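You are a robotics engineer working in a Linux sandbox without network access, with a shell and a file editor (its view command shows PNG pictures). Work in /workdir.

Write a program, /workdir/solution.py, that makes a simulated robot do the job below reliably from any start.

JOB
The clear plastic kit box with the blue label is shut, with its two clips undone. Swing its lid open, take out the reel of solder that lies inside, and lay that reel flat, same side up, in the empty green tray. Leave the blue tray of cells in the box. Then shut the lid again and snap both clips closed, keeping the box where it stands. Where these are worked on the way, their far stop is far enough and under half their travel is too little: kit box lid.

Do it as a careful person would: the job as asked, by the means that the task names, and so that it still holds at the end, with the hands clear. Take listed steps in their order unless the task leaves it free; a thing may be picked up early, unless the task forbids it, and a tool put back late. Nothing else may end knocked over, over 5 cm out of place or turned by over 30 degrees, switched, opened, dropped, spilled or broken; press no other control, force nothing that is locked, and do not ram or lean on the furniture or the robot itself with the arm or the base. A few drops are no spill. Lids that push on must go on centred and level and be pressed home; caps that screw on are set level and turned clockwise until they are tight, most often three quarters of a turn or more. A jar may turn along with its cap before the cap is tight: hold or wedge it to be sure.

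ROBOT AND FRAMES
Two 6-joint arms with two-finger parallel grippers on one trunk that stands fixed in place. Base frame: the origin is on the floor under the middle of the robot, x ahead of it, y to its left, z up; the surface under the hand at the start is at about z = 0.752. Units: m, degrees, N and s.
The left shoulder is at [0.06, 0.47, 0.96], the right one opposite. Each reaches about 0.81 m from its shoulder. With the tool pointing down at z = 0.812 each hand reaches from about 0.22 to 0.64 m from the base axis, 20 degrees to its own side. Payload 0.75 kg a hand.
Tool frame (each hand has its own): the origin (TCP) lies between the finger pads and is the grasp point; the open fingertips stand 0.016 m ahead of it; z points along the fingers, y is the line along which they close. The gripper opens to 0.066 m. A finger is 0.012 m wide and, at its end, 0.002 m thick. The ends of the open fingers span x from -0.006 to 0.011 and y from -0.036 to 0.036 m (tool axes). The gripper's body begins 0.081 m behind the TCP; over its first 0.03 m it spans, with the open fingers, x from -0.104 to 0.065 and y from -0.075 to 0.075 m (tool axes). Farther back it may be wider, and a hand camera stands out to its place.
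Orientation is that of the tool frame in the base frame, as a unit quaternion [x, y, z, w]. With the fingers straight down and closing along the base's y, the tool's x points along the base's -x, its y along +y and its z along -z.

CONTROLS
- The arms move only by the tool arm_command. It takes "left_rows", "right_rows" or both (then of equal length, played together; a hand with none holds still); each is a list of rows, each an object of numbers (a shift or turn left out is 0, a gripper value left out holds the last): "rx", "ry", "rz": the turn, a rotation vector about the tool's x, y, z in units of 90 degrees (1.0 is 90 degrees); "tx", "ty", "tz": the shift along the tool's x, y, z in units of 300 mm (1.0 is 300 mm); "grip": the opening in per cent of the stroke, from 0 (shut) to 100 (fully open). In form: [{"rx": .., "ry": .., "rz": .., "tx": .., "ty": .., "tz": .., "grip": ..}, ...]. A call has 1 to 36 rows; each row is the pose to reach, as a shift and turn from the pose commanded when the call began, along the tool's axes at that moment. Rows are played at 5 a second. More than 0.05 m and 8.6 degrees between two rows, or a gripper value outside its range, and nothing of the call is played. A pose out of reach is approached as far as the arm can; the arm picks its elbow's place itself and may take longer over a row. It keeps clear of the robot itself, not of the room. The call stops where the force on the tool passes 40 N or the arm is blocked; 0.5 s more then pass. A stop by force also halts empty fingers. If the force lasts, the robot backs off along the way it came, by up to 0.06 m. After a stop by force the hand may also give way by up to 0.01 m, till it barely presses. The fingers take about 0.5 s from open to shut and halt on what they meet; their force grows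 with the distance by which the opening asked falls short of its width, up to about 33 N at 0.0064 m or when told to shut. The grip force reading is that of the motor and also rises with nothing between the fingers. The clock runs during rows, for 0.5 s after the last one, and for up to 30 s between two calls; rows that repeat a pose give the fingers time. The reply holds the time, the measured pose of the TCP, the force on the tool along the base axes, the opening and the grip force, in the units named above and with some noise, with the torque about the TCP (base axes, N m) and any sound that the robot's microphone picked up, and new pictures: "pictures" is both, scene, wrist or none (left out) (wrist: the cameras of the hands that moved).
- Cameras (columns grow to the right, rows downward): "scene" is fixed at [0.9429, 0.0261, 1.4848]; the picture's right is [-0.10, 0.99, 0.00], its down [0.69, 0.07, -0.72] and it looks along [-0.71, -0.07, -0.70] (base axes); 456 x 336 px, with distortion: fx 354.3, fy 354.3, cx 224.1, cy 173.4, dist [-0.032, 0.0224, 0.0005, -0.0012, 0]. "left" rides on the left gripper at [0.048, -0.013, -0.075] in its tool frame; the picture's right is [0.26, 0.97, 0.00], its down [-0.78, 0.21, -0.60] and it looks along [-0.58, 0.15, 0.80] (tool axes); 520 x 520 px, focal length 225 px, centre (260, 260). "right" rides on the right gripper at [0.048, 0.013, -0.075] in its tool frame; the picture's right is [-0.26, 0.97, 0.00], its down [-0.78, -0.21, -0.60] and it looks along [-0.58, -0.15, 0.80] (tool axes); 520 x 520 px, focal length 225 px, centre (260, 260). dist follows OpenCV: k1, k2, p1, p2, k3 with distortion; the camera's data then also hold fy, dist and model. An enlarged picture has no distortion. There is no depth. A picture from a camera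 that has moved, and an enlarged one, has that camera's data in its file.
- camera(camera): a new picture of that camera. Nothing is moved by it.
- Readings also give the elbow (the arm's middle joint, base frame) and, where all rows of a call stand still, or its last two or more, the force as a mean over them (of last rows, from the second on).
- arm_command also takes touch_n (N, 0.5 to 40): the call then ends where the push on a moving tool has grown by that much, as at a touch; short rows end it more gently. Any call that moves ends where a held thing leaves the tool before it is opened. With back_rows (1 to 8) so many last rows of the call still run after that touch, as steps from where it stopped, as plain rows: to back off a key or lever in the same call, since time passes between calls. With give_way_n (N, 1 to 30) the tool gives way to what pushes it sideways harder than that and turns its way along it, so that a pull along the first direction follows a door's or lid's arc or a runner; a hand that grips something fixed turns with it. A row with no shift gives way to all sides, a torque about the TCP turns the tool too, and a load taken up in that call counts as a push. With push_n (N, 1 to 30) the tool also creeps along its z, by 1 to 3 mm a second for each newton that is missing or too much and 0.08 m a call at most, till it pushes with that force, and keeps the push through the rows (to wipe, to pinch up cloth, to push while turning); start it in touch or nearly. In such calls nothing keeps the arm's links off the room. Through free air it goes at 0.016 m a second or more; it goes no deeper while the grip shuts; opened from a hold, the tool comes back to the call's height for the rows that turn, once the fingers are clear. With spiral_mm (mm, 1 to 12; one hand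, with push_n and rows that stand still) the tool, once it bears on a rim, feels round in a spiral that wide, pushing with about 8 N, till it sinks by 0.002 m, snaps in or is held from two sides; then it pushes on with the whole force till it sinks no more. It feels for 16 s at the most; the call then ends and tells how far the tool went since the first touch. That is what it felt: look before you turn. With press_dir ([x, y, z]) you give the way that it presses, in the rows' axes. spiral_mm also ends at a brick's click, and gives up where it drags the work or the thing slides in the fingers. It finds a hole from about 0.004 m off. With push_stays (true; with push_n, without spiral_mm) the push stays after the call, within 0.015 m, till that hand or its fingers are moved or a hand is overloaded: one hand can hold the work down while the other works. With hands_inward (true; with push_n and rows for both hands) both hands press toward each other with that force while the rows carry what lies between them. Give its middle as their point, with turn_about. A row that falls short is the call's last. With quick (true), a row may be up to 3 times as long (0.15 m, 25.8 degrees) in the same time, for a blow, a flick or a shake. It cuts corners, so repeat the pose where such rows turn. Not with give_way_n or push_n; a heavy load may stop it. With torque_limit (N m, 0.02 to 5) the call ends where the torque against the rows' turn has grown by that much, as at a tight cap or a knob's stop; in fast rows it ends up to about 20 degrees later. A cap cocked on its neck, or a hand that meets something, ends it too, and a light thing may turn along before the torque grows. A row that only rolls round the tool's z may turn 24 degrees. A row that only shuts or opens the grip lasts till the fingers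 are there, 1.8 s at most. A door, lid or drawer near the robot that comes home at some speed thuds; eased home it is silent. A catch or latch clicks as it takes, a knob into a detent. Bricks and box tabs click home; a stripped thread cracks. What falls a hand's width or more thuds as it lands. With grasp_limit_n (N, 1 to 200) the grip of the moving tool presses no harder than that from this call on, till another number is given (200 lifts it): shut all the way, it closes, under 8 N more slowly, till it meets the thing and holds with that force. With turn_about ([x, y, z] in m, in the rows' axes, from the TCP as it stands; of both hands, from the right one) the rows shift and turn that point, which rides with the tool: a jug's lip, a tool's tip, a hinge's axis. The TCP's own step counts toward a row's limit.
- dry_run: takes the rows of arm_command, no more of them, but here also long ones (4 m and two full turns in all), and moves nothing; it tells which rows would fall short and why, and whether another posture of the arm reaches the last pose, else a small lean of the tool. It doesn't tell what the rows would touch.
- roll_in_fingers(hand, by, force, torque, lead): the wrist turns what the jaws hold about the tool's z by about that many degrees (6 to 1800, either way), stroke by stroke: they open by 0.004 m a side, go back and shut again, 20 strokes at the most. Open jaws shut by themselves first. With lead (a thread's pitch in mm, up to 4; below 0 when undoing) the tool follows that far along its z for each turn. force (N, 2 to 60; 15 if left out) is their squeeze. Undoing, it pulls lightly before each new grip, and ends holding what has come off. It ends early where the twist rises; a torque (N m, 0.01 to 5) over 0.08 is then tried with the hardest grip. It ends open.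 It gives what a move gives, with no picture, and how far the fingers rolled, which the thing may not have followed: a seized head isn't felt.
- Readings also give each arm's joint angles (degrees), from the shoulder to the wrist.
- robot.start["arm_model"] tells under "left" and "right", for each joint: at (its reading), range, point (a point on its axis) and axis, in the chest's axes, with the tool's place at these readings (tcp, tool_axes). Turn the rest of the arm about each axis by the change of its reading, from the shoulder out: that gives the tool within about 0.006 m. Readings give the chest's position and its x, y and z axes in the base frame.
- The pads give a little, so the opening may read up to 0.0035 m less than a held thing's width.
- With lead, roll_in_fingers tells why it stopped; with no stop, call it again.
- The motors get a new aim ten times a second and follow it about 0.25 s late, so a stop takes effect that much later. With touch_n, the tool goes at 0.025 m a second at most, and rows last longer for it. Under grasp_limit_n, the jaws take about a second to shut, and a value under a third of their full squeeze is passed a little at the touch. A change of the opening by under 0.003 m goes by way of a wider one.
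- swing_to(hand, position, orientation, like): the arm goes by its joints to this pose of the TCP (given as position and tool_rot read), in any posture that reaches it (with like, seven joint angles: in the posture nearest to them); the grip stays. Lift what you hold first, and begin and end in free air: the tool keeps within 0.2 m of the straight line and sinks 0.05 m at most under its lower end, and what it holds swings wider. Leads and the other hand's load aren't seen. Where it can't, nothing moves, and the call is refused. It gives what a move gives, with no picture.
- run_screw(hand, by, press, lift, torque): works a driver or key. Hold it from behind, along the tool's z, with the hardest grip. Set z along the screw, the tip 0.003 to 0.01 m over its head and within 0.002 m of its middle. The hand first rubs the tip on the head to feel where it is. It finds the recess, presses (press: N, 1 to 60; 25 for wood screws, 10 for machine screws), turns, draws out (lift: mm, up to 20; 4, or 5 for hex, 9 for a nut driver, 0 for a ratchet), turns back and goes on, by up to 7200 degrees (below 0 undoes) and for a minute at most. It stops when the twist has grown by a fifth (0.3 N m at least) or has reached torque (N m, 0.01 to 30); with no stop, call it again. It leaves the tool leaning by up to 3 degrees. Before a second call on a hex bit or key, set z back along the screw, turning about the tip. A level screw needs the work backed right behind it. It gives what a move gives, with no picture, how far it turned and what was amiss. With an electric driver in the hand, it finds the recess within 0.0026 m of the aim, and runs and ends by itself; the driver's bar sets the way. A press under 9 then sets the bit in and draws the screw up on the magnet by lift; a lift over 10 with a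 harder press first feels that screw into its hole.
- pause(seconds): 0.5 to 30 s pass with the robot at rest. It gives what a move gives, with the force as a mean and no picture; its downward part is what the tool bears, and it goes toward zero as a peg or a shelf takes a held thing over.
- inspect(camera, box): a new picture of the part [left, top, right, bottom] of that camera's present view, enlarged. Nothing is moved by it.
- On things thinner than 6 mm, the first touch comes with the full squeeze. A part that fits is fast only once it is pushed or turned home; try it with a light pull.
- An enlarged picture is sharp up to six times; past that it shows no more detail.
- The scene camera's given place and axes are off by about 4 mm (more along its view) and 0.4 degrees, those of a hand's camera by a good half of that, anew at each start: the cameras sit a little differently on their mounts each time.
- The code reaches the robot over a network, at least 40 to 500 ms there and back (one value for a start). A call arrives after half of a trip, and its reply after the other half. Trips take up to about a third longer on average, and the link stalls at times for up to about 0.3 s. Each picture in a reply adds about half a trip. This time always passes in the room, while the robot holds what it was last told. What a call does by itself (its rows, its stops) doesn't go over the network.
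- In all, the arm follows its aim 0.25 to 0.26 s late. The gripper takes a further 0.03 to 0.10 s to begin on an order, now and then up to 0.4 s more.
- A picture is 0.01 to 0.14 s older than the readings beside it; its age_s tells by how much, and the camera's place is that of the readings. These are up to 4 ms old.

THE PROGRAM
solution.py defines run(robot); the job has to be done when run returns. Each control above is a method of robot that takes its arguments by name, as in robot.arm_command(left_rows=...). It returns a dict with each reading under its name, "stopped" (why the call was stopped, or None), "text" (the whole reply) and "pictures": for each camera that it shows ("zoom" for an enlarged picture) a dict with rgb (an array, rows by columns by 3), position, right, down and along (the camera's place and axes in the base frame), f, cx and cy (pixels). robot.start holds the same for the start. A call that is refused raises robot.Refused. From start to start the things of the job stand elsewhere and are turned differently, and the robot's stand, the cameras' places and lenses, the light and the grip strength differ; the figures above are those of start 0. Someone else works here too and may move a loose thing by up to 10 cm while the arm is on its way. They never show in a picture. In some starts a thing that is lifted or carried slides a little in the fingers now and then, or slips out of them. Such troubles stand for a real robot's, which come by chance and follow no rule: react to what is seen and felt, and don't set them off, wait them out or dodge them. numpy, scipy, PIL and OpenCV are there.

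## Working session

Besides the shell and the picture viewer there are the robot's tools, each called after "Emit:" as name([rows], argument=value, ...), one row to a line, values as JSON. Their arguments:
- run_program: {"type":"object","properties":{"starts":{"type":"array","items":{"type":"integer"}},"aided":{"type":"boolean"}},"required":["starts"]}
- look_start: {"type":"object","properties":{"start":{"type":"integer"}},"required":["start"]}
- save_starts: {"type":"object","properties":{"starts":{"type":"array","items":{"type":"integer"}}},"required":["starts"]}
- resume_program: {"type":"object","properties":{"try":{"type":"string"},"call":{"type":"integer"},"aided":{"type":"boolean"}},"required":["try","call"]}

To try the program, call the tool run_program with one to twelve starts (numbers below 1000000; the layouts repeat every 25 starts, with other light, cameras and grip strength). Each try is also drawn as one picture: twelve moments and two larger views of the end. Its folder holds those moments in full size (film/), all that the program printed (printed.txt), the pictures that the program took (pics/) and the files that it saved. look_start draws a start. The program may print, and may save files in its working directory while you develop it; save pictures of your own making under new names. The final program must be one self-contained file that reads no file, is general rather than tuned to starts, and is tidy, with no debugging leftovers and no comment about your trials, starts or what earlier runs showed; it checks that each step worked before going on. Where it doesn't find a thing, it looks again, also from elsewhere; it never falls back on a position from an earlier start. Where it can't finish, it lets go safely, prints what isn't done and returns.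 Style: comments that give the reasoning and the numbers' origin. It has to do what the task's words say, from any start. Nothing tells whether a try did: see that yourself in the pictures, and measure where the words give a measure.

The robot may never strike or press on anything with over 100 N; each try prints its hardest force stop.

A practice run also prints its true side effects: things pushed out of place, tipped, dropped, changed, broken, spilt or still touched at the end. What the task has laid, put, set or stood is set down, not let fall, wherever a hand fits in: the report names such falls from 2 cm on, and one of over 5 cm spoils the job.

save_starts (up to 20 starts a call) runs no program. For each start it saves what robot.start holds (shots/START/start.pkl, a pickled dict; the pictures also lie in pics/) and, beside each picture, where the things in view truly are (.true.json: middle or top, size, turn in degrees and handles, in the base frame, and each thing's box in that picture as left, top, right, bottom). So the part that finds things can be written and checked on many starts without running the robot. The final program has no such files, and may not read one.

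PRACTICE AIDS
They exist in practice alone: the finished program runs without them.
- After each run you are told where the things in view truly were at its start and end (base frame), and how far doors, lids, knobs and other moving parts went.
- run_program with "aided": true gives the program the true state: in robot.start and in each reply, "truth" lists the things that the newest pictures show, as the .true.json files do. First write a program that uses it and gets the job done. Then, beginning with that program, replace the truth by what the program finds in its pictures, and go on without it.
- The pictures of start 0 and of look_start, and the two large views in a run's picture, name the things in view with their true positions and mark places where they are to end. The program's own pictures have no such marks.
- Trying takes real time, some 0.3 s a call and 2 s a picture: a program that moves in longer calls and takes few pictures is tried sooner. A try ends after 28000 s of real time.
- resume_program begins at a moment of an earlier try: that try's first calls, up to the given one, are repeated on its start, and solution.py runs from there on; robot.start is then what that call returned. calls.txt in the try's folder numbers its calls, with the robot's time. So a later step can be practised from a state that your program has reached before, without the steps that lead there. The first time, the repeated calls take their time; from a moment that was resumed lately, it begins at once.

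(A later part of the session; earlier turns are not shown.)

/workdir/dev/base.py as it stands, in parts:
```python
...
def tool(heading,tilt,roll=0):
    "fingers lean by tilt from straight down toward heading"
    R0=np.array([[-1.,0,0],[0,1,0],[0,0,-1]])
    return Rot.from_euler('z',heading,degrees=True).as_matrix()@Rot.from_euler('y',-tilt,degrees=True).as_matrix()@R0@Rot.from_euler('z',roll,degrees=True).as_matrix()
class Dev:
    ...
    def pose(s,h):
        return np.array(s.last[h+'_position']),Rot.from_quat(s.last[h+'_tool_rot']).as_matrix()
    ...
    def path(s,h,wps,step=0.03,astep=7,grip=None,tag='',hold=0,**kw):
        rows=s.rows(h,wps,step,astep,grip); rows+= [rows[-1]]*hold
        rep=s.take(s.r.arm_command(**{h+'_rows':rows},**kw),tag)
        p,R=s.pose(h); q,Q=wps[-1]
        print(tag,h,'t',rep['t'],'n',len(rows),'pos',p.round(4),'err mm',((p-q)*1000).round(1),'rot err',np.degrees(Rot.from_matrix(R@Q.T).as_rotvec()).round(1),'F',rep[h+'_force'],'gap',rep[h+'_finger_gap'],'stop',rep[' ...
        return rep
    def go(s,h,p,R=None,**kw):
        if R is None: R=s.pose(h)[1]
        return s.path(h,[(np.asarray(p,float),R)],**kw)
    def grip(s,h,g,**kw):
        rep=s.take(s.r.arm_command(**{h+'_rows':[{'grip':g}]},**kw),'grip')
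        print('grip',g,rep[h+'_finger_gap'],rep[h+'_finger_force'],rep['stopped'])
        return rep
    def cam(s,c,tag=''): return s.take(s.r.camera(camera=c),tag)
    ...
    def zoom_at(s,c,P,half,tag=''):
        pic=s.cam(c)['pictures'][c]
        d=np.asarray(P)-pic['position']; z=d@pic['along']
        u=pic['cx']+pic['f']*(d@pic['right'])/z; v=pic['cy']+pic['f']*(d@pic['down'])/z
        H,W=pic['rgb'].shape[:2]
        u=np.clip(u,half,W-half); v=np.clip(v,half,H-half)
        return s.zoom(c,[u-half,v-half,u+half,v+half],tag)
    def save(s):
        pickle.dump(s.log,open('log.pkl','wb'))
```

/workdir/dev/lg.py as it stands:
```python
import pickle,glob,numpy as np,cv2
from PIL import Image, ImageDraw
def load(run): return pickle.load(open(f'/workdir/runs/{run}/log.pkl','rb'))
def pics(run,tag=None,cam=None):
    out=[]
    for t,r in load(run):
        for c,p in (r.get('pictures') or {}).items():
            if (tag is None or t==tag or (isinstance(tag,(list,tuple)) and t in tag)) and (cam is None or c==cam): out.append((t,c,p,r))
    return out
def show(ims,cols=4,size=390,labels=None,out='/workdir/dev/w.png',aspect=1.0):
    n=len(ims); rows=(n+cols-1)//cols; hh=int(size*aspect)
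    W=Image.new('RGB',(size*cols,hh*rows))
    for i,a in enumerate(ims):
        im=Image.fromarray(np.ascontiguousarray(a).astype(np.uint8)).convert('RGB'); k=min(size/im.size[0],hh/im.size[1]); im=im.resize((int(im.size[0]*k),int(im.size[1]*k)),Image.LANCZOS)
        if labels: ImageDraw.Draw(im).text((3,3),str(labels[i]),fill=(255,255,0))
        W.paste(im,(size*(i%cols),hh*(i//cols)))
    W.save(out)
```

View /workdir/dev/w.png

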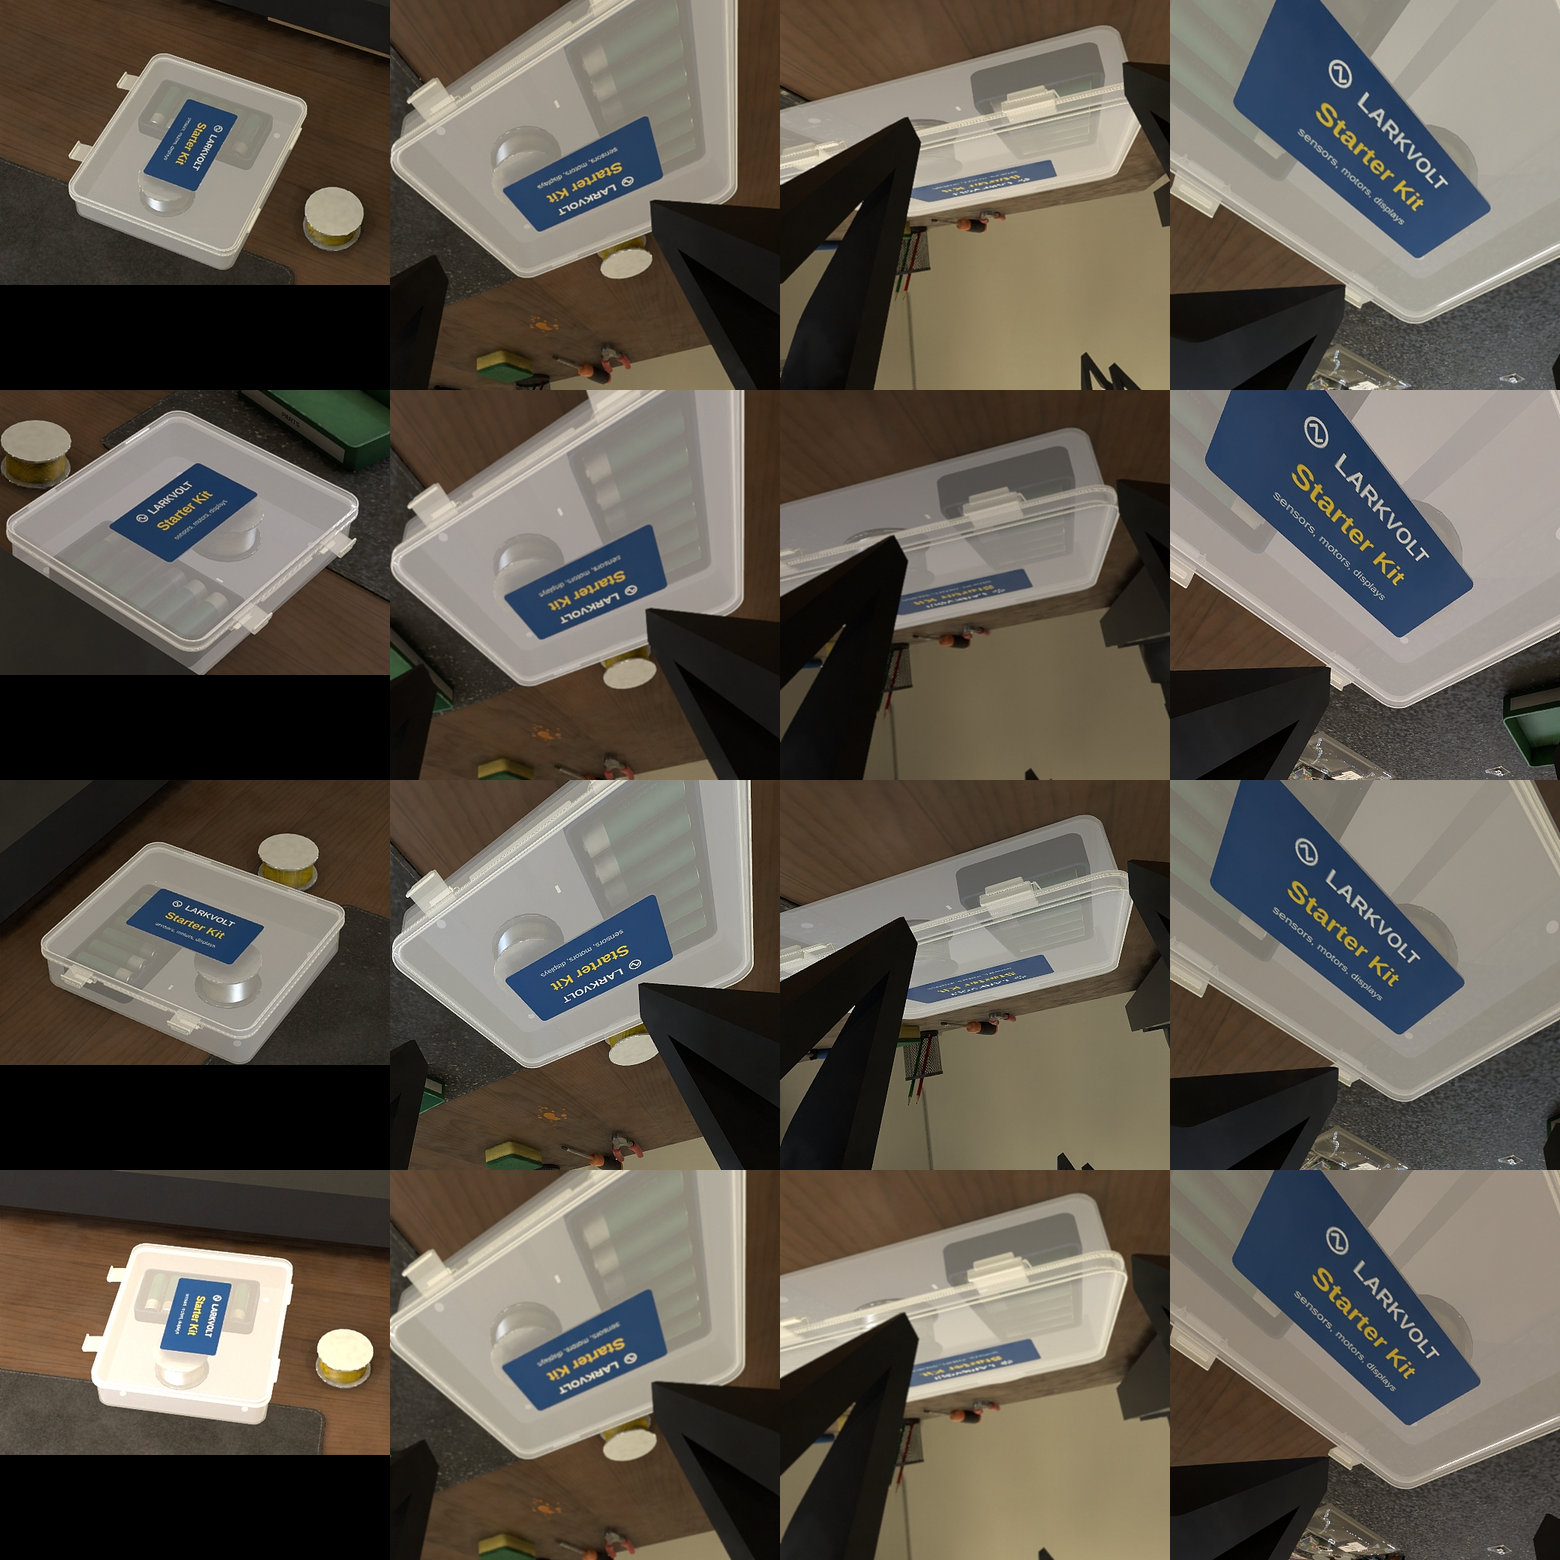

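```bash
cd /workdir/dev; cat > vis0.py <<'E'
import numpy as np, cv2
from scipy.ndimage import map_coordinates
from scipy.optimize import least_squares
from scipy.spatial.transform import Rotation as Rot
def Rcam(p): return np.column_stack([p['right'],p['down'],p['along']])
def orth(R):
    u,_,v=np.linalg.svd(R); return u@v
def rays(p,uv):
    uv=np.asarray(uv,float).reshape(-1,2)
    return np.column_stack([(uv[:,0]+0.5-p['cx'])/p['f'],(uv[:,1]+0.5-p['cy'])/p['f'],np.ones(len(uv))])@orth(Rcam(p)).T
def onplane(p,uv,z):
    r=rays(p,uv); return p['position']+r*((z-p['position'][2])/r[:,2])[:,None]
def quad(p):
    im=p['rgb'].astype(np.float32); r,g,b=im[...,0],im[...,1],im[...,2]
    m=((b-r)/(b+r+20)>0.18).astype(np.uint8)
    cs,_=cv2.findContours(m,cv2.RETR_EXTERNAL,cv2.CHAIN_APPROX_NONE)
    c=max(cs,key=cv2.contourArea); h=cv2.convexHull(c)
    q=cv2.approxPolyN(h,4)[0].astype(float).reshape(4,2)
    if cv2.contourArea(q.astype(np.float32),True)<0: q=q[::-1]
    for it in range(2):
        lines=[]
        for i in range(4):
            a,b_=q[i],q[(i+1)%4]; t=(b_-a)/np.linalg.norm(b_-a); n=np.array([t[1],-t[0]])
            s=np.linspace(.12,.88,40)[:,None]; P=a+(b_-a)*s; o=np.arange(-5,5.01,.25)
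            X=P[:,None,:]+o[None,:,None]*n
            v=map_coordinates(r,[X[...,1],X[...,0]],order=1)
            lo=v[:,:4].mean(1,keepdims=True); hi=v[:,-4:].mean(1,keepdims=True)
            e=5-np.trapezoid((v-lo)/(hi-lo),o,axis=1)
            l=cv2.fitLine((P+e[:,None]*n).astype(np.float32),cv2.DIST_HUBER,0.2,0.001,0.001).ravel()
            lines.append(np.cross([l[2],l[3],1],[l[2]+l[0],l[3]+l[1],1]))
        q=np.array([(lambda x:x[:2]/x[2])(np.cross(lines[i-1],lines[i])) for i in range(4)])
    return q
E
cat > c1.py <<'E'
from lg import *; from vis0 import *
np.set_printoptions(precision=4,suppress=True,linewidth=150)
A=[]
for s in (1,3,5,8,12,14,17,19):
    t,c,p,r=pics(f'004_start{s}','scenebox','zoom')[0]
    T={x['name']:x for x in load(f'004_start{s}')[0][1]['truth']}
    piv=np.array(T['kit box lid']['pivot'])
    q=quad(p); P=onplane(p,q,0.795)-piv
    P=P[np.argsort(np.arctan2(*(P-P.mean(0))[:,1::-1].T))]
    print(s,P.mean(0),np.linalg.norm(P-np.roll(P,1,0),axis=1),np.degrees(np.arctan2(*(P[1]-P[0]+P[2]-P[3])[1::-1])))
    A.append((p['position']-piv,rays(p,q.mean(0))[0]))
M=sum(np.eye(3)-np.outer(d,d)/(d@d) for o,d in A); v=sum((np.eye(3)-np.outer(d,d)/(d@d))@o for o,d in A); print(np.linalg.solve(M,v))
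E
python3 c1.py
```

```text
1 [ 0.0088 -0.0834  0.01  ] [0.0514 0.0944 0.0517 0.0944] 0.008916518299109258
3 [-0.0093 -0.0959  0.01  ] [0.0526 0.0964 0.053  0.0962] -0.22980554899842656
5 [ 0.0022 -0.0719  0.01  ] [0.0519 0.0967 0.0519 0.0968] 0.6254280862704464
8 [-0.0023 -0.0955  0.01  ] [0.051  0.0941 0.0515 0.0946] 0.7068535175314676
12 [-0.0039 -0.0789  0.01  ] [0.0512 0.0937 0.0518 0.0935] -0.8224945198329106
14 [ 0.0064 -0.0945  0.01  ] [0.0507 0.0936 0.0508 0.0938] 0.8018800940559019
17 [ 0.0132 -0.0804  0.01  ] [0.0508 0.0928 0.0513 0.0928] -0.07615409999098208
19 [ 0.0032 -0.0802  0.01  ] [0.0515 0.0939 0.0518 0.094 ] -0.3542237719141992
[-0.0008 -0.0845  0.0057]
```

```bash
cd /workdir/dev; cat > c2.py <<'E'
from lg import *; from vis0 import *
np.set_printoptions(precision=4,suppress=True,linewidth=150)
LW,LH=0.047,0.02585
def pnp(p,q,guess_o):
    O=np.array([[-LW,-LH,0],[LW,-LH,0],[LW,LH,0],[-LW,LH,0]])
    P=onplane(p,q,guess_o[2]); idx=np.argsort(np.arctan2(*(P-P.mean(0))[:,1::-1].T)); q=q[idx]
    R0=orth(Rcam(p)); c0=p['position']-guess_o
    def res(x):
        R=Rot.from_rotvec(x[:3]).as_matrix()@R0; d=(O-c0-x[3:6])@R
        return (np.column_stack([p['cx']-.5+p['f']*d[:,0]/d[:,2],p['cy']-.5+p['f']*d[:,1]/d[:,2]])-q).ravel()
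    s=least_squares(res,np.zeros(6),x_scale=[.01]*3+[.001]*3)
    return Rot.from_rotvec(s.x[:3]).as_matrix()@R0,c0+s.x[3:],s.x,np.abs(s.fun).max()
if __name__=='__main__':
  ims=[]
  for tag,h in (('R1','right'),('L1','left'),('R2','right')):
    for s in (1,3,5,8,12,14,17,19):
        log=load(f'004_start{s}')
        T={x['name']:x for x in log[0][1]['truth']}
        o=np.array(T['kit box lid']['pivot'])+[-0.0003,-0.0825,0.009]
        i=[k for k,(t,r) in enumerate(log) if t==tag and 'zoom' in r['pictures']][0]
        p=log[i][1]['pictures']['zoom'] if tag!='L1' else log[i-1][1]['pictures'][h]
        rd=log[i-2][1]
        try: q=quad(p)
        except Exception as e: print(e); continue
        R,c,x,e=pnp(p,q,o)
        tcp=np.array(rd[h+'_position']); tt=o+c+Rot.from_rotvec(x[:3]).apply(tcp-p['position'])
        print(tag,s,'rot',np.degrees(x[:3]).round(1),'cam',(x[3:]*1000).round(1),'tcp',((tt-tcp)*1000).round(1),'res',round(e,2))
        if tag=='R1' and s==14: keep=(p,R,c)
E
python3 c2.py; python3 -c "
from lg import *
r=load('004_start1')
for t,x in r[:4]: print(t,list(x.keys()))"
```

```text
R1 1 rot [1.7 0.2 0.7] cam [ 3.6 -1.8 -0.9] tcp [ 2.6 -0.   1.1] res 0.37
R1 3 rot [-0.8  0.2  1.4] cam [ 3.1  0.5 -5.1] tcp [ 1.3  0.6 -6.2] res 0.29
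R1 5 rot [-0.6  0.1  0.7] cam [ 1.1  2.4 -7.2] tcp [ 0.2  2.3 -8. ] res 0.38
R1 8 rot [0.1 1.3 3.3] cam [ 5.9 -4.2 -6.1] tcp [ 1.  -2.4 -6.6] res 0.35
R1 12 rot [ 3.8  3.  -3.8] cam [ 2.9 -2.3 -4.4] tcp [ 5.  -1.3 -1.5] res 0.39
R1 14 rot [ 0.7  1.  -2.9] cam [-1.3  3.6 -5.2] tcp [ 1.3  2.6 -5. ] res 0.41
R1 17 rot [0.6 0.2 0. ] cam [ 2.2  3.7 -5.8] tcp [ 2.   4.2 -5.2] res 0.39
R1 19 rot [ 4.4  1.6 -1.6] cam [ 8.  -2.6 -1.3] tcp [ 8.6 -0.1  3.2] res 0.26
start ['stopped', 'text', 't', 'left_position', 'left_tool_rot', 'left_force', 'left_wrist_torque', 'left_finger_gap', 'left_finger_force', 'left_joint angles', 'left_elbow', 'right_position', 'right_tool_rot', 'right_force', 'right_wrist_torque', 'right_finger_gap', 'right_finger_force', 'right_joint angles', 'right_elbow', 'chest position', 'chest axes', 'truth', 'pictures', 'arm_model']
 ['stopped', 'text', 'taken', 'truth', 'pictures']
scenebox ['stopped', 'text', '3.48 times; it has an f, cx and cy of its own', 'truth', 'pictures']
 ['stopped', 'text', 'taken', 'truth', 'pictures']/workdir/dev/vis0.py:28: RuntimeWarning: invalid value encountered in divide
  e=5-np.trapezoid((v-lo)/(hi-lo),o,axis=1)
/workdir/dev/vis0.py:31: RuntimeWarning: invalid value encountered in divide
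  q=np.array([(lambda x:x[:2]/x[2])(np.cross(lines[i-1],lines[i])) for i in range(4)])
Traceback (most recent call last):
  File "/workdir/dev/c2.py", line 25, in <module>
    R,c,x,e=pnp(p,q,o)
            ~~~^^^^^^^
  File "/workdir/dev/c2.py", line 11, in pnp
    s=least_squares(res,np.zeros(6),x_scale=[.01]*3+[.001]*3)
ValueError: Residuals are not finite in the initial point.
```

```bash
cd /workdir; cat > dev/pn.py <<'E'
LW,LH=0.047,0.02585
def pnp(p,q,guess_o):
    O=np.array([[-LW,-LH,0],[LW,-LH,0],[LW,LH,0],[-LW,LH,0]])
    P=onplane(p,q,guess_o[2]); idx=np.argsort(np.arctan2(*(P-P.mean(0))[:,1::-1].T)); q=q[idx]
    R0=orth(Rcam(p)); c0=p['position']-guess_o
    def res(x):
        R=Rot.from_rotvec(x[:3]).as_matrix()@R0; d=(O-c0-x[3:6])@R
        return (np.column_stack([p['cx']-.5+p['f']*d[:,0]/d[:,2],p['cy']-.5+p['f']*d[:,1]/d[:,2]])-q).ravel()
    s=least_squares(res,np.zeros(6),x_scale=[.01]*3+[.001]*3)
    return Rot.from_rotvec(s.x[:3]).as_matrix()@R0,c0+s.x[3:],s.x,np.abs(s.fun).max()
def err_by_label(d,h,o):
    p=d.zoom_at(h,o,110,tag='label')['pictures']['zoom']
    R,c,x,e=pnp(p,quad(p),o); tcp=d.pose(h)[0]
    tt=o+c+Rot.from_rotvec(x[:3]).apply(tcp-p['position'])
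    print('err',np.degrees(x[:3]).round(1),((tt-tcp)*1000).round(1),round(e,2))
    return tt-tcp,Rot.from_rotvec(x[:3]).as_matrix()
def state(d):
    T=d.truth
    print('   lid',T['kit box lid']['now'],'clips',[T[k]['now'] for k in T if 'clip' in k],'box',T['clear kit box']['centre'],T['clear kit box']['yaw'],[l for l in d.last['text'].split('\n') if 'sound' in l or 'hear' in l])
E
cat > dev/e3.py <<'E'
def run(robot):
    d=Dev(robot); h='right'
    try:
        piv=np.array(d.truth['kit box lid']['pivot']); o=piv+[-0.0003,-0.0825,0.009]
        d.go('left',[0.40,piv[1]+0.3,1.0],tool(-30,20),tag='L',step=0.045,astep=8)
        Rt=tool(90,55)
        d.go(h,o+[0.047,-0.11,0.06],Rt,tag='R1',step=0.045,astep=8,grip=100)
        dp,dR=err_by_label(d,h,o)
        corner=np.array([-0.006,0,0.016])
        def tcp(P,R): return (P-R@corner-dp, dR.T@R)
        d.grip(h,0)
        P=np.array([o[0]+0.047,piv[1]-0.195,0.778])
        d.path(h,[tcp(P,Rt)],tag='pre'); d.path(h,[tcp(P,Rt)],tag='pre')
        P=np.array([o[0]+0.047,piv[1]-0.174,0.778])
        d.path(h,[tcp(P,Rt)],tag='in',step=0.007); d.path(h,[tcp(P,Rt)],tag='in',pictures='both')
        d.zoom_at('scene',P,35,'z')
        for a,r,tl in ((5,.174,55),(12,.172,58),(22,.168,65),(35,.162,72),(50,.155,80),(65,.15,85)):
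            P=piv+[0.047,-r*np.cos(np.radians(a)),r*np.sin(np.radians(a))]
            d.path(h,[tcp(P,tool(90,tl))],tag=f'a{a}',step=0.01,pictures='both'); state(d)
        d.go(h,d.pose(h)[0]+[0,-0.025,-0.005],pictures='both',tag='back',step=0.01); state(d)
    finally:
        d.save()
E
cat dev/base.py dev/vis0.py dev/pn.py dev/e3.py > solution.py
```

```text
(no output)
```

Emit:
run_program(starts=[0], aided=true)

```text
start 0: the program ran to its end; ended at 22 s after 18 calls; force stops 0; side effects: none; picture: runs/005_start0/film.png
truly, at the start (base frame, m): kit box lid middle [0.324, 0.008, 0.791], turned to -0.0 degrees (shut 0.0, open 186.0); reel of solder middle [0.36, 0.0, 0.766], turned -90.0 degrees; parts tray top [0.532, -0.007, 0.754], turned -178.0 degrees; right kit box clip middle [0.372, -0.083, 0.787], turned to 80.0 degrees (shut 0.0, open 80.0); sealed controller board pack middle [0.486, -0.259, 0.76], turned 0.0 degrees; ultrasonic sensor middle [0.496, -0.309, 0.759], turned -103.0 degrees; sealed character display pack middle [0.429, -0.364, 0.761], turned 0.0 degrees; sealed diode pack middle [0.503, -0.349, 0.758], turned 0.0 degrees; fresh alkaline cell middle [0.275, 0.042, 0.761], turned 0.0 degrees; fresh alkaline cell middle [0.275, 0.025, 0.761], turned 0.0 degrees; fresh alkaline cell middle [0.275, 0.008, 0.761], turned 0.0 degrees; motion sensor middle [0.569, -0.257, 0.764], turned -34.0 degrees; single-digit display middle [0.557, -0.323, 0.758], turned -2.0 degrees; clear kit box middle [0.325, 0.009, 0.769], turned 0.0 degrees; motor driver board middle [0.556, -0.296, 0.758], turned -6.0 degrees; propeller middle [0.538, -0.357, 0.757], turned 0.0 degrees
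truly, at the end (base frame, m): kit box lid middle [0.324, 0.008, 0.791], turned to -0.0 degrees (shut 0.0, open 186.0); reel of solder middle [0.36, 0.0, 0.766], turned -90.0 degrees; parts tray top [0.532, -0.007, 0.754], turned -178.0 degrees; right kit box clip middle [0.372, -0.083, 0.787], turned to 80.0 degrees (shut 0.0, open 80.0); left kit box clip middle [0.278, -0.083, 0.786], turned to 80.0 degrees (shut 0.0, open 80.0); clear kit box middle [0.325, 0.009, 0.769], turned 0.0 degrees; fresh alkaline cell middle [0.275, -0.026, 0.761], turned 0.0 degrees; fresh alkaline cell middle [0.275, -0.009, 0.761], turned 0.0 degrees; fresh alkaline cell middle [0.275, -0.043, 0.761], turned 0.0 degrees; fresh alkaline cell middle [0.275, 0.008, 0.761], turned 0.0 degrees; tray of fresh cells middle [0.275, 0.0, 0.76], turned 0.0 degrees; fresh alkaline cell middle [0.275, 0.025, 0.761], turned 0.0 degrees; fresh alkaline cell middle [0.275, 0.042, 0.761], turned 0.0 degrees; parts tray middle [0.532, -0.007, 0.764], turned -178.0 degrees; yellow wire reel middle [0.33, 0.15, 0.763], turned -90.0 degrees; pliers middle [0.442, 0.51, 0.758], turned -98.0 degrees
truly, parts that move: kit box lid turns from 0 (shut) to 186 (open) degrees: -0 at the start, -0 to -0 on the way, -0 at the end; right kit box clip turns from 0 (shut) to 80 (open) degrees: 80 at the start, 80 to 80 on the way, 80 at the end; left kit box clip turns from 0 (shut) to 80 (open) degrees: 80 at the start, 80 to 80 on the way, 80 at the end
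L left t 2.2 n 8 pos [0.4002 0.389  0.9962] err mm [ 0.2 -2.  -3.8] rot err [-0.6  1.1 -0.2] F [13.1, -1.4, 4.0] gap 0.066 stop None
R1 right t 5.5 n 13 pos [ 0.3733 -0.105   0.8561] err mm [ 1.6 -3.5  2.1] rot err [-0.5 -0.3 -0.4] F [-9.7, -7.8, 4.7] gap 0.0661 stop None
err [ 0.8 -1.   2.5] [-4.3  8.3  0.6] 0.29
grip 0 0.0 23.1 None
pre right t 8.3 n 3 pos [ 0.3772 -0.1235  0.7853] err mm [1.2 5.3 3.7] rot err [ 0.  -0.3  0.5] F [1.4, 2.1, 4.7] gap 0.0 stop None
pre right t 9.1 n 1 pos [ 0.3771 -0.1288  0.7818] err mm [1.1 0.  0.2] rot err [ 0.1 -0.   0.1] F [2.5, 3.0, 5.4] gap 0.0 stop None
in right t 10.3 n 3 pos [ 0.3722 -0.1123  0.779 ] err mm [-3.8 -4.5 -2.6] rot err [0.2 0.4 0.1] F [-8.1, -6.8, 6.5] gap 0.0 stop None
in right t 11.1 n 1 pos [ 0.3757 -0.1074  0.7799] err mm [-0.3  0.4 -1.7] rot err [-0.2  0.3 -0.4] F [-7.9, -7.1, 4.7] gap 0.0 stop None
a5 right t 12.7 n 3 pos [ 0.3742 -0.1074  0.7915] err mm [ -2.1  -0.2 -12.3] rot err [-1.   1.2  0. ] F [6.1, 4.1, -9.4] gap 0.0 stop None
   lid -0.0 clips [80.0, 80.0] box [0.325, 0.009, 0.769] 0.0 []
a12 right t 14.2 n 4 pos [ 0.3768 -0.1023  0.8235] err mm [ 0.5 -0.  -0. ] rot err [-0.2 -0.2  0.1] F [8.4, 7.8, -9.8] gap 0.0 stop None
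   lid -0.0 clips [80.0, 80.0] box [0.325, 0.009, 0.769] 0.0 []
a22 right t 15.5 n 3 pos [ 0.3772 -0.0913  0.8486] err mm [ 0.9 -1.2 -0. ] rot err [ 0.  -0.3 -0.3] F [11.9, 7.4, -7.8] gap 0.0 stop None
   lid -0.0 clips [80.0, 80.0] box [0.325, 0.009, 0.769] 0.0 []
a35 right t 17.0 n 4 pos [ 0.374  -0.0702  0.8734] err mm [-2.3 -3.1 -3.1] rot err [-0.3  0.7 -0.2] F [-1.8, -1.7, -7.0] gap 0.0 stop None
   lid -0.0 clips [80.0, 80.0] box [0.325, 0.009, 0.769] 0.0 []
a50 right t 18.8 n 5 pos [ 0.377  -0.0326  0.9171] err mm [ 0.7  1.1 17.1] rot err [ 0.7 -1.2  0.2] F [-9.6, -7.6, 5.8] gap 0.0 stop None
   lid -0.0 clips [80.0, 80.0] box [0.325, 0.009, 0.769] 0.0 []
a65 right t 20.3 n 4 pos [0.3756 0.0028 0.9151] err mm [-0.7 -0.1 -0.6] rot err [ 0.1 -0.   0.1] F [-9.0, -8.1, 6.3] gap 0.0 stop None
   lid -0.0 clips [80.0, 80.0] box [0.325, 0.009, 0.769] 0.0 []
back right t 21.6 n 3 pos [ 0.3769 -0.0181  0.9049] err mm [ 1.3  4.1 -5.2] rot err [-0.1  0.4 -0.1] F [7.3, 6.6, -1.5] gap 0.0 stop None
   lid -0.0 clips [80.0, 80.0] box [0.325, 0.009, 0.769] 0.0 []
```

```bash
cd /workdir/dev; python3 -c "
from lg import *
P=pics('005_start0',['label','in','z','a5','a12'])
P=[x for x in P if x[1]!='scene']
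show([p['rgb'] for t,c,p,r in P],3,480,[t for t,c,p,r in P])
"
```

```text
(no output)
```

View /workdir/dev/w.png

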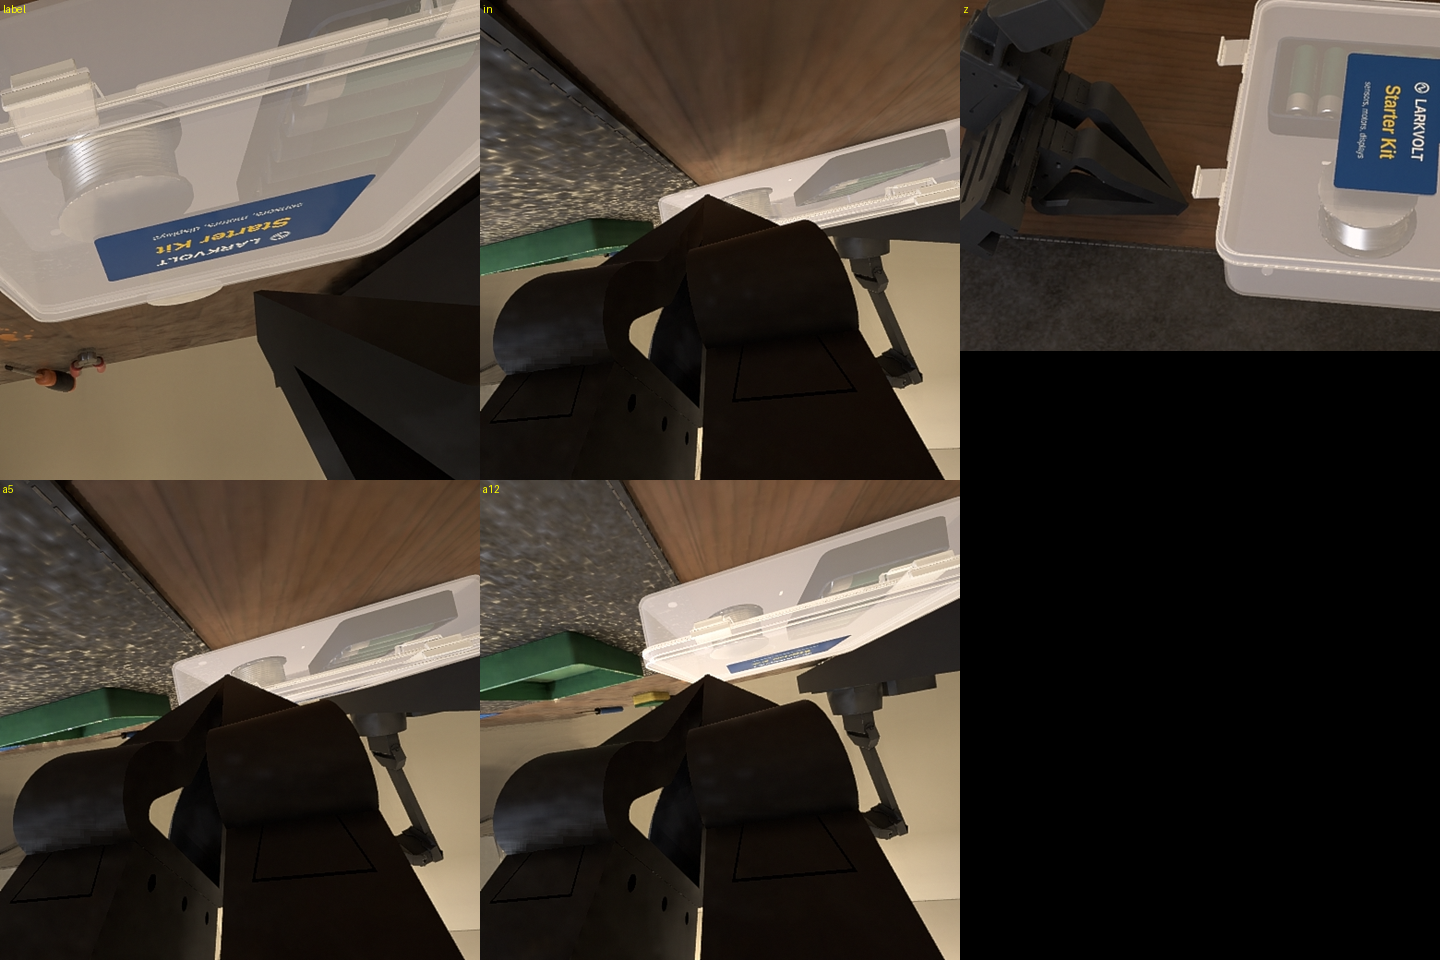

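```bash
cd /workdir/dev; cat > c3.py <<'E'
from lg import *; from vis0 import *
np.set_printoptions(precision=4,suppress=True,linewidth=170)
ims=[]
for s in range(0,25,3):
    d=pickle.load(open(f'../shots/{s}/start.pkl','rb'))
    for h in ('right',):
        p=d['pictures'][h]; R=Rot.from_quat(d[h+'_tool_rot']).as_matrix(); t=np.array(d[h+'_position'])
        print(s,h,R.T@(p['position']-t),R.T@p['right'],R.T@p['along'],p['f'],p['cx'],p['cy'],d[h+'_finger_gap'],[k for k in p if k not in('rgb','position','right','down','along','f','cx','cy','age_s')])
for s in (2,17,22):
    d=pickle.load(open(f'../shots/{s}/start.pkl','rb'))
    ims.append((255*(d['pictures']['right']['rgb']/255.)**0.5))
show(ims,3,520)
E
python3 c3.py
```

```text
0 right [ 0.0477  0.0115 -0.0748] [-0.258   0.9662 -0.001 ] [-0.5761 -0.1531  0.8029] 225.3 260.0 260.0 0.0661 []
3 right [ 0.0479  0.0136 -0.0748] [-0.2577  0.9662 -0.001 ] [-0.5771 -0.153   0.8022] 225.3 260.0 260.0 0.0663 []
6 right [ 0.0475  0.0116 -0.0747] [-0.2554  0.9668 -0.0011] [-0.5772 -0.1517  0.8024] 225.3 260.0 260.0 0.0659 []
9 right [ 0.0477  0.0138 -0.0749] [-0.2575  0.9663  0.0014] [-0.5765 -0.1547  0.8023] 225.3 260.0 260.0 0.066 []
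12 right [ 0.0473  0.0136 -0.0748] [-0.2573  0.9664  0.0005] [-0.5754 -0.1537  0.8033] 225.3 260.0 260.0 0.0662 []
15 right [ 0.0468  0.0135 -0.0746] [-0.2559  0.9666  0.0014] [-0.5758 -0.1535  0.8031] 225.3 260.0 260.0 0.066 []
18 right [ 0.0486  0.0119 -0.0747] [-0.2553  0.9668  0.0015] [-0.5765 -0.1534  0.8025] 225.3 260.0 260.0 0.066 []
21 right [ 0.0482  0.0117 -0.0746] [-0.2561  0.9667 -0.0002] [-0.577  -0.1528  0.8023] 225.3 260.0 260.0 0.0662 []
24 right [ 0.0486  0.0128 -0.0748] [-0.2566  0.9665  0.0004] [-0.5758 -0.1532  0.803 ] 225.3 260.0 260.0 0.066 []
```

View /workdir/dev/w.png

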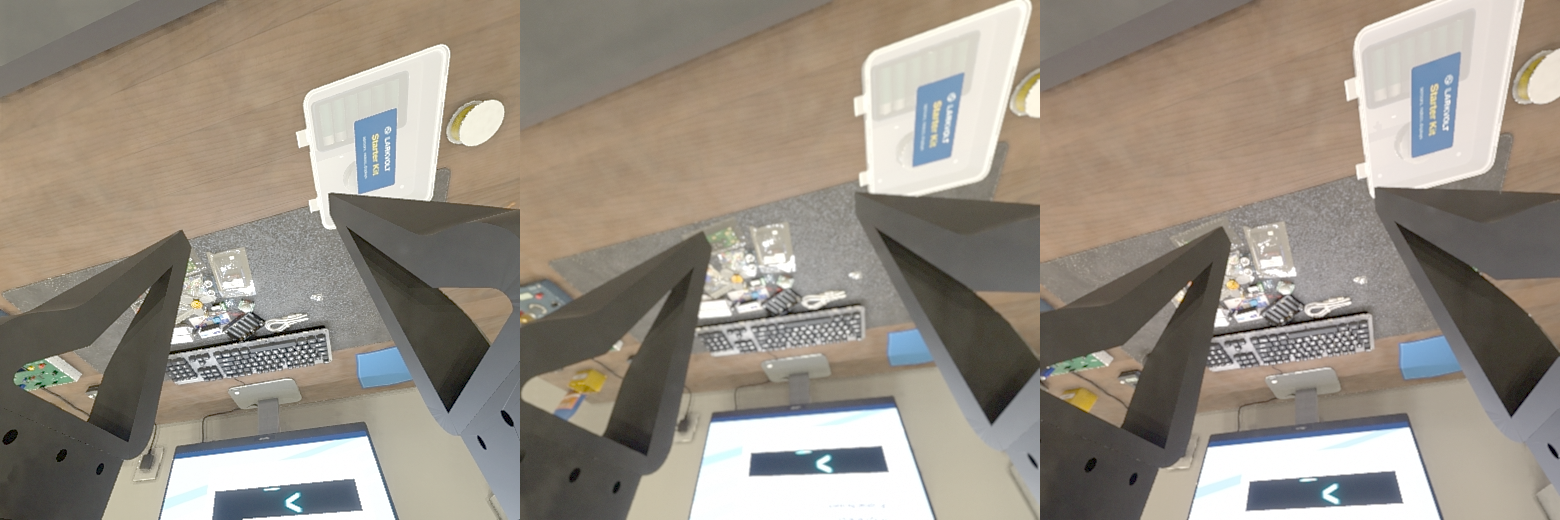

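```bash
cd /workdir; sed -i 's/^        print(tag,h,/        s.say(tag,h,/; s/^        print(.grip.,g/        s.say("grip",g/' dev/base.py; cat >> dev/base.py <<'E'
    def say(s,*a):
        print(*a,file=open('notes.txt','a'))
E
cat > dev/e4.py <<'E'
def run(robot):
    d=Dev(robot)
    try:
        piv=np.array(d.truth['kit box lid']['pivot']); o=piv+[-0.0003,-0.0825,0.009]
        d.go('left',[0.40,piv[1]+0.25,1.0],tool(-30,20),tag='L',step=0.045,astep=8)
        h='right'
        d.go(h,o+[-0.02,-0.06,0.07],tool(60,15),tag='R1',step=0.045,astep=8)
        for g in (100,65,35,100):
            d.grip(h,g); d.cam(h,'gapR')
        d.zoom_at(h,o,130,'lab'); d.zoom_at(h,o+[0.047,-0.09,-0.005],60,'clip')
        d.go(h,o+[-0.02,-0.15,0.07],tool(40,40),tag='R2')
        d.go(h,o+[-0.05,-0.145,-0.005],tool(20,55),tag='R3',pictures='wrist')
        d.zoom_at(h,o+[-0.047,-0.087,-0.01],50,'side')
        d.go(h,o+[-0.04,-0.15,0.03],tool(30,50),tag='R4',pictures='wrist')
        d.zoom_at(h,o+[-0.047,-0.087,-0.01],50,'side')
        d.zoom_at(h,o+[0,-0.05,-0.01],140,'lab')
        d.go(h,o+[0.0,-0.3,0.2],tool(50,30),tag='R5',step=0.045,astep=8)
        h='left'
        d.go(h,o+[-0.03,0.06,0.07],tool(-60,15),tag='L1',step=0.045,astep=8)
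        for g in (100,65,35,100):
            d.grip(h,g); d.cam(h,'gapL')
        d.zoom_at(h,o,130,'lab')
    finally:
        d.save()
E
cat dev/base.py dev/vis0.py dev/pn.py dev/e4.py > solution.py
```

```text
(no output)
```

Emit:
run_program(starts=[12,13,9], aided=true)

```text
start 12: the program ran to its end; ended at 37 s after 35 calls; force stops 0; side effects: none; picture: runs/006_start12/film.png
truly, at the start (base frame, m): kit box lid middle [0.424, 0.008, 0.791], turned to -0.0 degrees (shut 0.0, open 186.0); reel of solder middle [0.46, 0.0, 0.766], turned -90.0 degrees; parts tray top [0.629, 0.07, 0.754], turned -170.0 degrees; fresh alkaline cell middle [0.375, 0.042, 0.761], turned 0.0 degrees; yellow wire reel middle [0.43, 0.15, 0.763], turned -90.0 degrees; fresh alkaline cell middle [0.375, 0.025, 0.761], turned 0.0 degrees; fresh alkaline cell middle [0.375, 0.008, 0.761], turned 0.0 degrees; fresh alkaline cell middle [0.375, -0.009, 0.761], turned 0.0 degrees; tray of fresh cells middle [0.375, 0.0, 0.76], turned 0.0 degrees; clear kit box middle [0.425, 0.009, 0.769], turned 0.0 degrees; fresh alkaline cell middle [0.375, -0.026, 0.761], turned 0.0 degrees; fresh alkaline cell middle [0.375, -0.043, 0.761], turned 0.0 degrees; parts tray middle [0.629, 0.07, 0.764], turned -170.0 degrees; sealed controller board pack middle [0.586, -0.259, 0.76], turned 0.0 degrees; sealed character display pack middle [0.529, -0.364, 0.761], turned 0.0 degrees; ultrasonic sensor middle [0.596, -0.309, 0.759], turned -103.0 degrees
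truly, at the end (base frame, m): kit box lid middle [0.424, 0.008, 0.791], turned to -0.0 degrees (shut 0.0, open 186.0); reel of solder middle [0.46, 0.0, 0.766], turned -90.0 degrees; parts tray top [0.629, 0.07, 0.754], turned -170.0 degrees; right kit box clip middle [0.472, -0.083, 0.787], turned to 80.0 degrees (shut 0.0, open 80.0); left kit box clip middle [0.378, -0.083, 0.786], turned to 80.0 degrees (shut 0.0, open 80.0); fresh alkaline cell middle [0.375, 0.042, 0.761], turned 0.0 degrees; fresh alkaline cell middle [0.375, 0.025, 0.761], turned 0.0 degrees; fresh alkaline cell middle [0.375, 0.008, 0.761], turned 0.0 degrees; clear kit box middle [0.425, 0.009, 0.769], turned 0.0 degrees; tray of fresh cells middle [0.375, 0.0, 0.76], turned 0.0 degrees; fresh alkaline cell middle [0.375, -0.009, 0.761], turned 0.0 degrees; yellow wire reel middle [0.43, 0.15, 0.763], turned -90.0 degrees; fresh alkaline cell middle [0.375, -0.026, 0.761], turned 0.0 degrees; fresh alkaline cell middle [0.375, -0.043, 0.761], turned 0.0 degrees; parts tray middle [0.629, 0.07, 0.764], turned -170.0 degrees; sealed character display pack middle [0.529, -0.364, 0.761], turned 0.0 degrees
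truly, parts that move: kit box lid turns from 0 (shut) to 186 (open) degrees: -0 at the start, -0 to -0 on the way, -0 at the end; right kit box clip turns from 0 (shut) to 80 (open) degrees: 80 at the start, 80 to 80 on the way, 80 at the end; left kit box clip turns from 0 (shut) to 80 (open) degrees: 80 at the start, 80 to 80 on the way, 80 at the end

start 13: the program ran to its end; ended at 24 s after 35 calls; force stops 0; side effects: none; picture: runs/006_start13/film.png
truly, at the start (base frame, m): kit box lid middle [0.424, -0.042, 0.791], turned to -0.0 degrees (shut 0.0, open 186.0); reel of solder middle [0.46, -0.05, 0.766], turned -90.0 degrees; parts tray top [0.602, -0.103, 0.754], turned 84.0 degrees; fresh alkaline cell middle [0.375, -0.008, 0.761], turned 0.0 degrees; fresh alkaline cell middle [0.375, -0.025, 0.761], turned 0.0 degrees; fresh alkaline cell middle [0.375, -0.042, 0.761], turned 0.0 degrees; fresh alkaline cell middle [0.375, -0.059, 0.761], turned 0.0 degrees; tray of fresh cells middle [0.375, -0.05, 0.76], turned 0.0 degrees; fresh alkaline cell middle [0.375, -0.076, 0.761], turned 0.0 degrees; yellow wire reel middle [0.43, 0.1, 0.763], turned -90.0 degrees; clear kit box middle [0.425, -0.042, 0.769], turned 0.0 degrees; fresh alkaline cell middle [0.375, -0.093, 0.761], turned 0.0 degrees; parts tray middle [0.602, -0.103, 0.764], turned 84.0 degrees
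truly, at the end (base frame, m): kit box lid middle [0.424, -0.042, 0.791], turned to -0.0 degrees (shut 0.0, open 186.0); reel of solder middle [0.46, -0.05, 0.766], turned -90.0 degrees; parts tray top [0.602, -0.103, 0.754], turned 84.0 degrees; right kit box clip middle [0.471, -0.133, 0.787], turned to 80.0 degrees (shut 0.0, open 80.0); left kit box clip middle [0.377, -0.133, 0.786], turned to 80.0 degrees (shut 0.0, open 80.0); fresh alkaline cell middle [0.375, -0.008, 0.761], turned 0.0 degrees; fresh alkaline cell middle [0.375, -0.025, 0.761], turned 0.0 degrees; clear kit box middle [0.425, -0.042, 0.769], turned 0.0 degrees; fresh alkaline cell middle [0.375, -0.042, 0.761], turned 0.0 degrees; tray of fresh cells middle [0.375, -0.05, 0.76], turned 0.0 degrees; yellow wire reel middle [0.43, 0.1, 0.763], turned -90.0 degrees; fresh alkaline cell middle [0.375, -0.059, 0.761], turned 0.0 degrees; fresh alkaline cell middle [0.375, -0.076, 0.761], turned 0.0 degrees; fresh alkaline cell middle [0.375, -0.093, 0.761], turned 0.0 degrees; sealed controller board pack middle [0.586, -0.31, 0.76], turned 0.0 degrees; sealed character display pack middle [0.529, -0.415, 0.761], turned 0.0 degrees
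truly, parts that move: kit box lid turns from 0 (shut) to 186 (open) degrees: -0 at the start, -0 to -0 on the way, -0 at the end; right kit box clip turns from 0 (shut) to 80 (open) degrees: 80 at the start, 80 to 80 on the way, 80 at the end; left kit box clip turns from 0 (shut) to 80 (open) degrees: 80 at the start, 80 to 80 on the way, 80 at the end

start 9: the program ran to its end; ended at 31 s after 35 calls; force stops 0; side effects: none; picture: runs/006_start9/film.png
truly, at the start (base frame, m): kit box lid middle [0.374, 0.008, 0.791], turned to -0.0 degrees (shut 0.0, open 186.0); reel of solder middle [0.41, 0.0, 0.766], turned -90.0 degrees; parts tray top [0.579, 0.035, 0.754], turned -77.0 degrees; fresh alkaline cell middle [0.325, 0.042, 0.761], turned 0.0 degrees; fresh alkaline cell middle [0.325, 0.025, 0.761], turned 0.0 degrees; yellow wire reel middle [0.38, 0.15, 0.763], turned -90.0 degrees; fresh alkaline cell middle [0.325, 0.008, 0.761], turned 0.0 degrees; fresh alkaline cell middle [0.325, -0.043, 0.761], turned 0.0 degrees; fresh alkaline cell middle [0.325, -0.009, 0.761], turned 0.0 degrees; tray of fresh cells middle [0.325, 0.0, 0.76], turned 0.0 degrees; fresh alkaline cell middle [0.325, -0.026, 0.761], turned 0.0 degrees; clear kit box middle [0.375, 0.009, 0.769], turned 0.0 degrees; sealed controller board pack middle [0.536, -0.259, 0.76], turned 0.0 degrees; sealed character display pack middle [0.479, -0.364, 0.761], turned 0.0 degrees; ultrasonic sensor middle [0.546, -0.309, 0.759], turned -103.0 degrees; sealed diode pack middle [0.553, -0.349, 0.758], turned 0.0 degrees
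truly, at the end (base frame, m): kit box lid middle [0.374, 0.008, 0.791], turned to -0.0 degrees (shut 0.0, open 186.0); reel of solder middle [0.41, 0.0, 0.766], turned -90.0 degrees; parts tray top [0.579, 0.035, 0.754], turned -77.0 degrees; right kit box clip middle [0.422, -0.083, 0.787], turned to 80.0 degrees (shut 0.0, open 80.0); left kit box clip middle [0.328, -0.083, 0.786], turned to 80.0 degrees (shut 0.0, open 80.0); fresh alkaline cell middle [0.325, 0.042, 0.761], turned 0.0 degrees; fresh alkaline cell middle [0.325, 0.025, 0.761], turned 0.0 degrees; clear kit box middle [0.375, 0.009, 0.769], turned 0.0 degrees; fresh alkaline cell middle [0.325, 0.008, 0.761], turned 0.0 degrees; yellow wire reel middle [0.38, 0.15, 0.763], turned -90.0 degrees; tray of fresh cells middle [0.325, 0.0, 0.76], turned 0.0 degrees; fresh alkaline cell middle [0.325, -0.009, 0.761], turned 0.0 degrees; fresh alkaline cell middle [0.325, -0.026, 0.761], turned 0.0 degrees; fresh alkaline cell middle [0.325, -0.043, 0.761], turned 0.0 degrees; sealed controller board pack middle [0.536, -0.259, 0.76], turned 0.0 degrees; sealed character display pack middle [0.479, -0.364, 0.761], turned 0.0 degrees
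truly, parts that move: kit box lid turns from 0 (shut) to 186 (open) degrees: -0 at the start, -0 to -0 on the way, -0 at the end; right kit box clip turns from 0 (shut) to 80 (open) degrees: 80 at the start, 80 to 80 on the way, 80 at the end; left kit box clip turns from 0 (shut) to 80 (open) degrees: 80 at the start, 80 to 80 on the way, 80 at the end
```

```bash
cd /workdir/dev; python3 -c "
from lg import *
P=pics('006_start12',['gapR','clip','side'])
P=[P[i] for i in (0,2,4,5,6)]+pics('006_start9','side')[:1]
show([p['rgb'] for t,c,p,r in P],3,520,[t for t,c,p,r in P])
"
```

```text
(no output)
```

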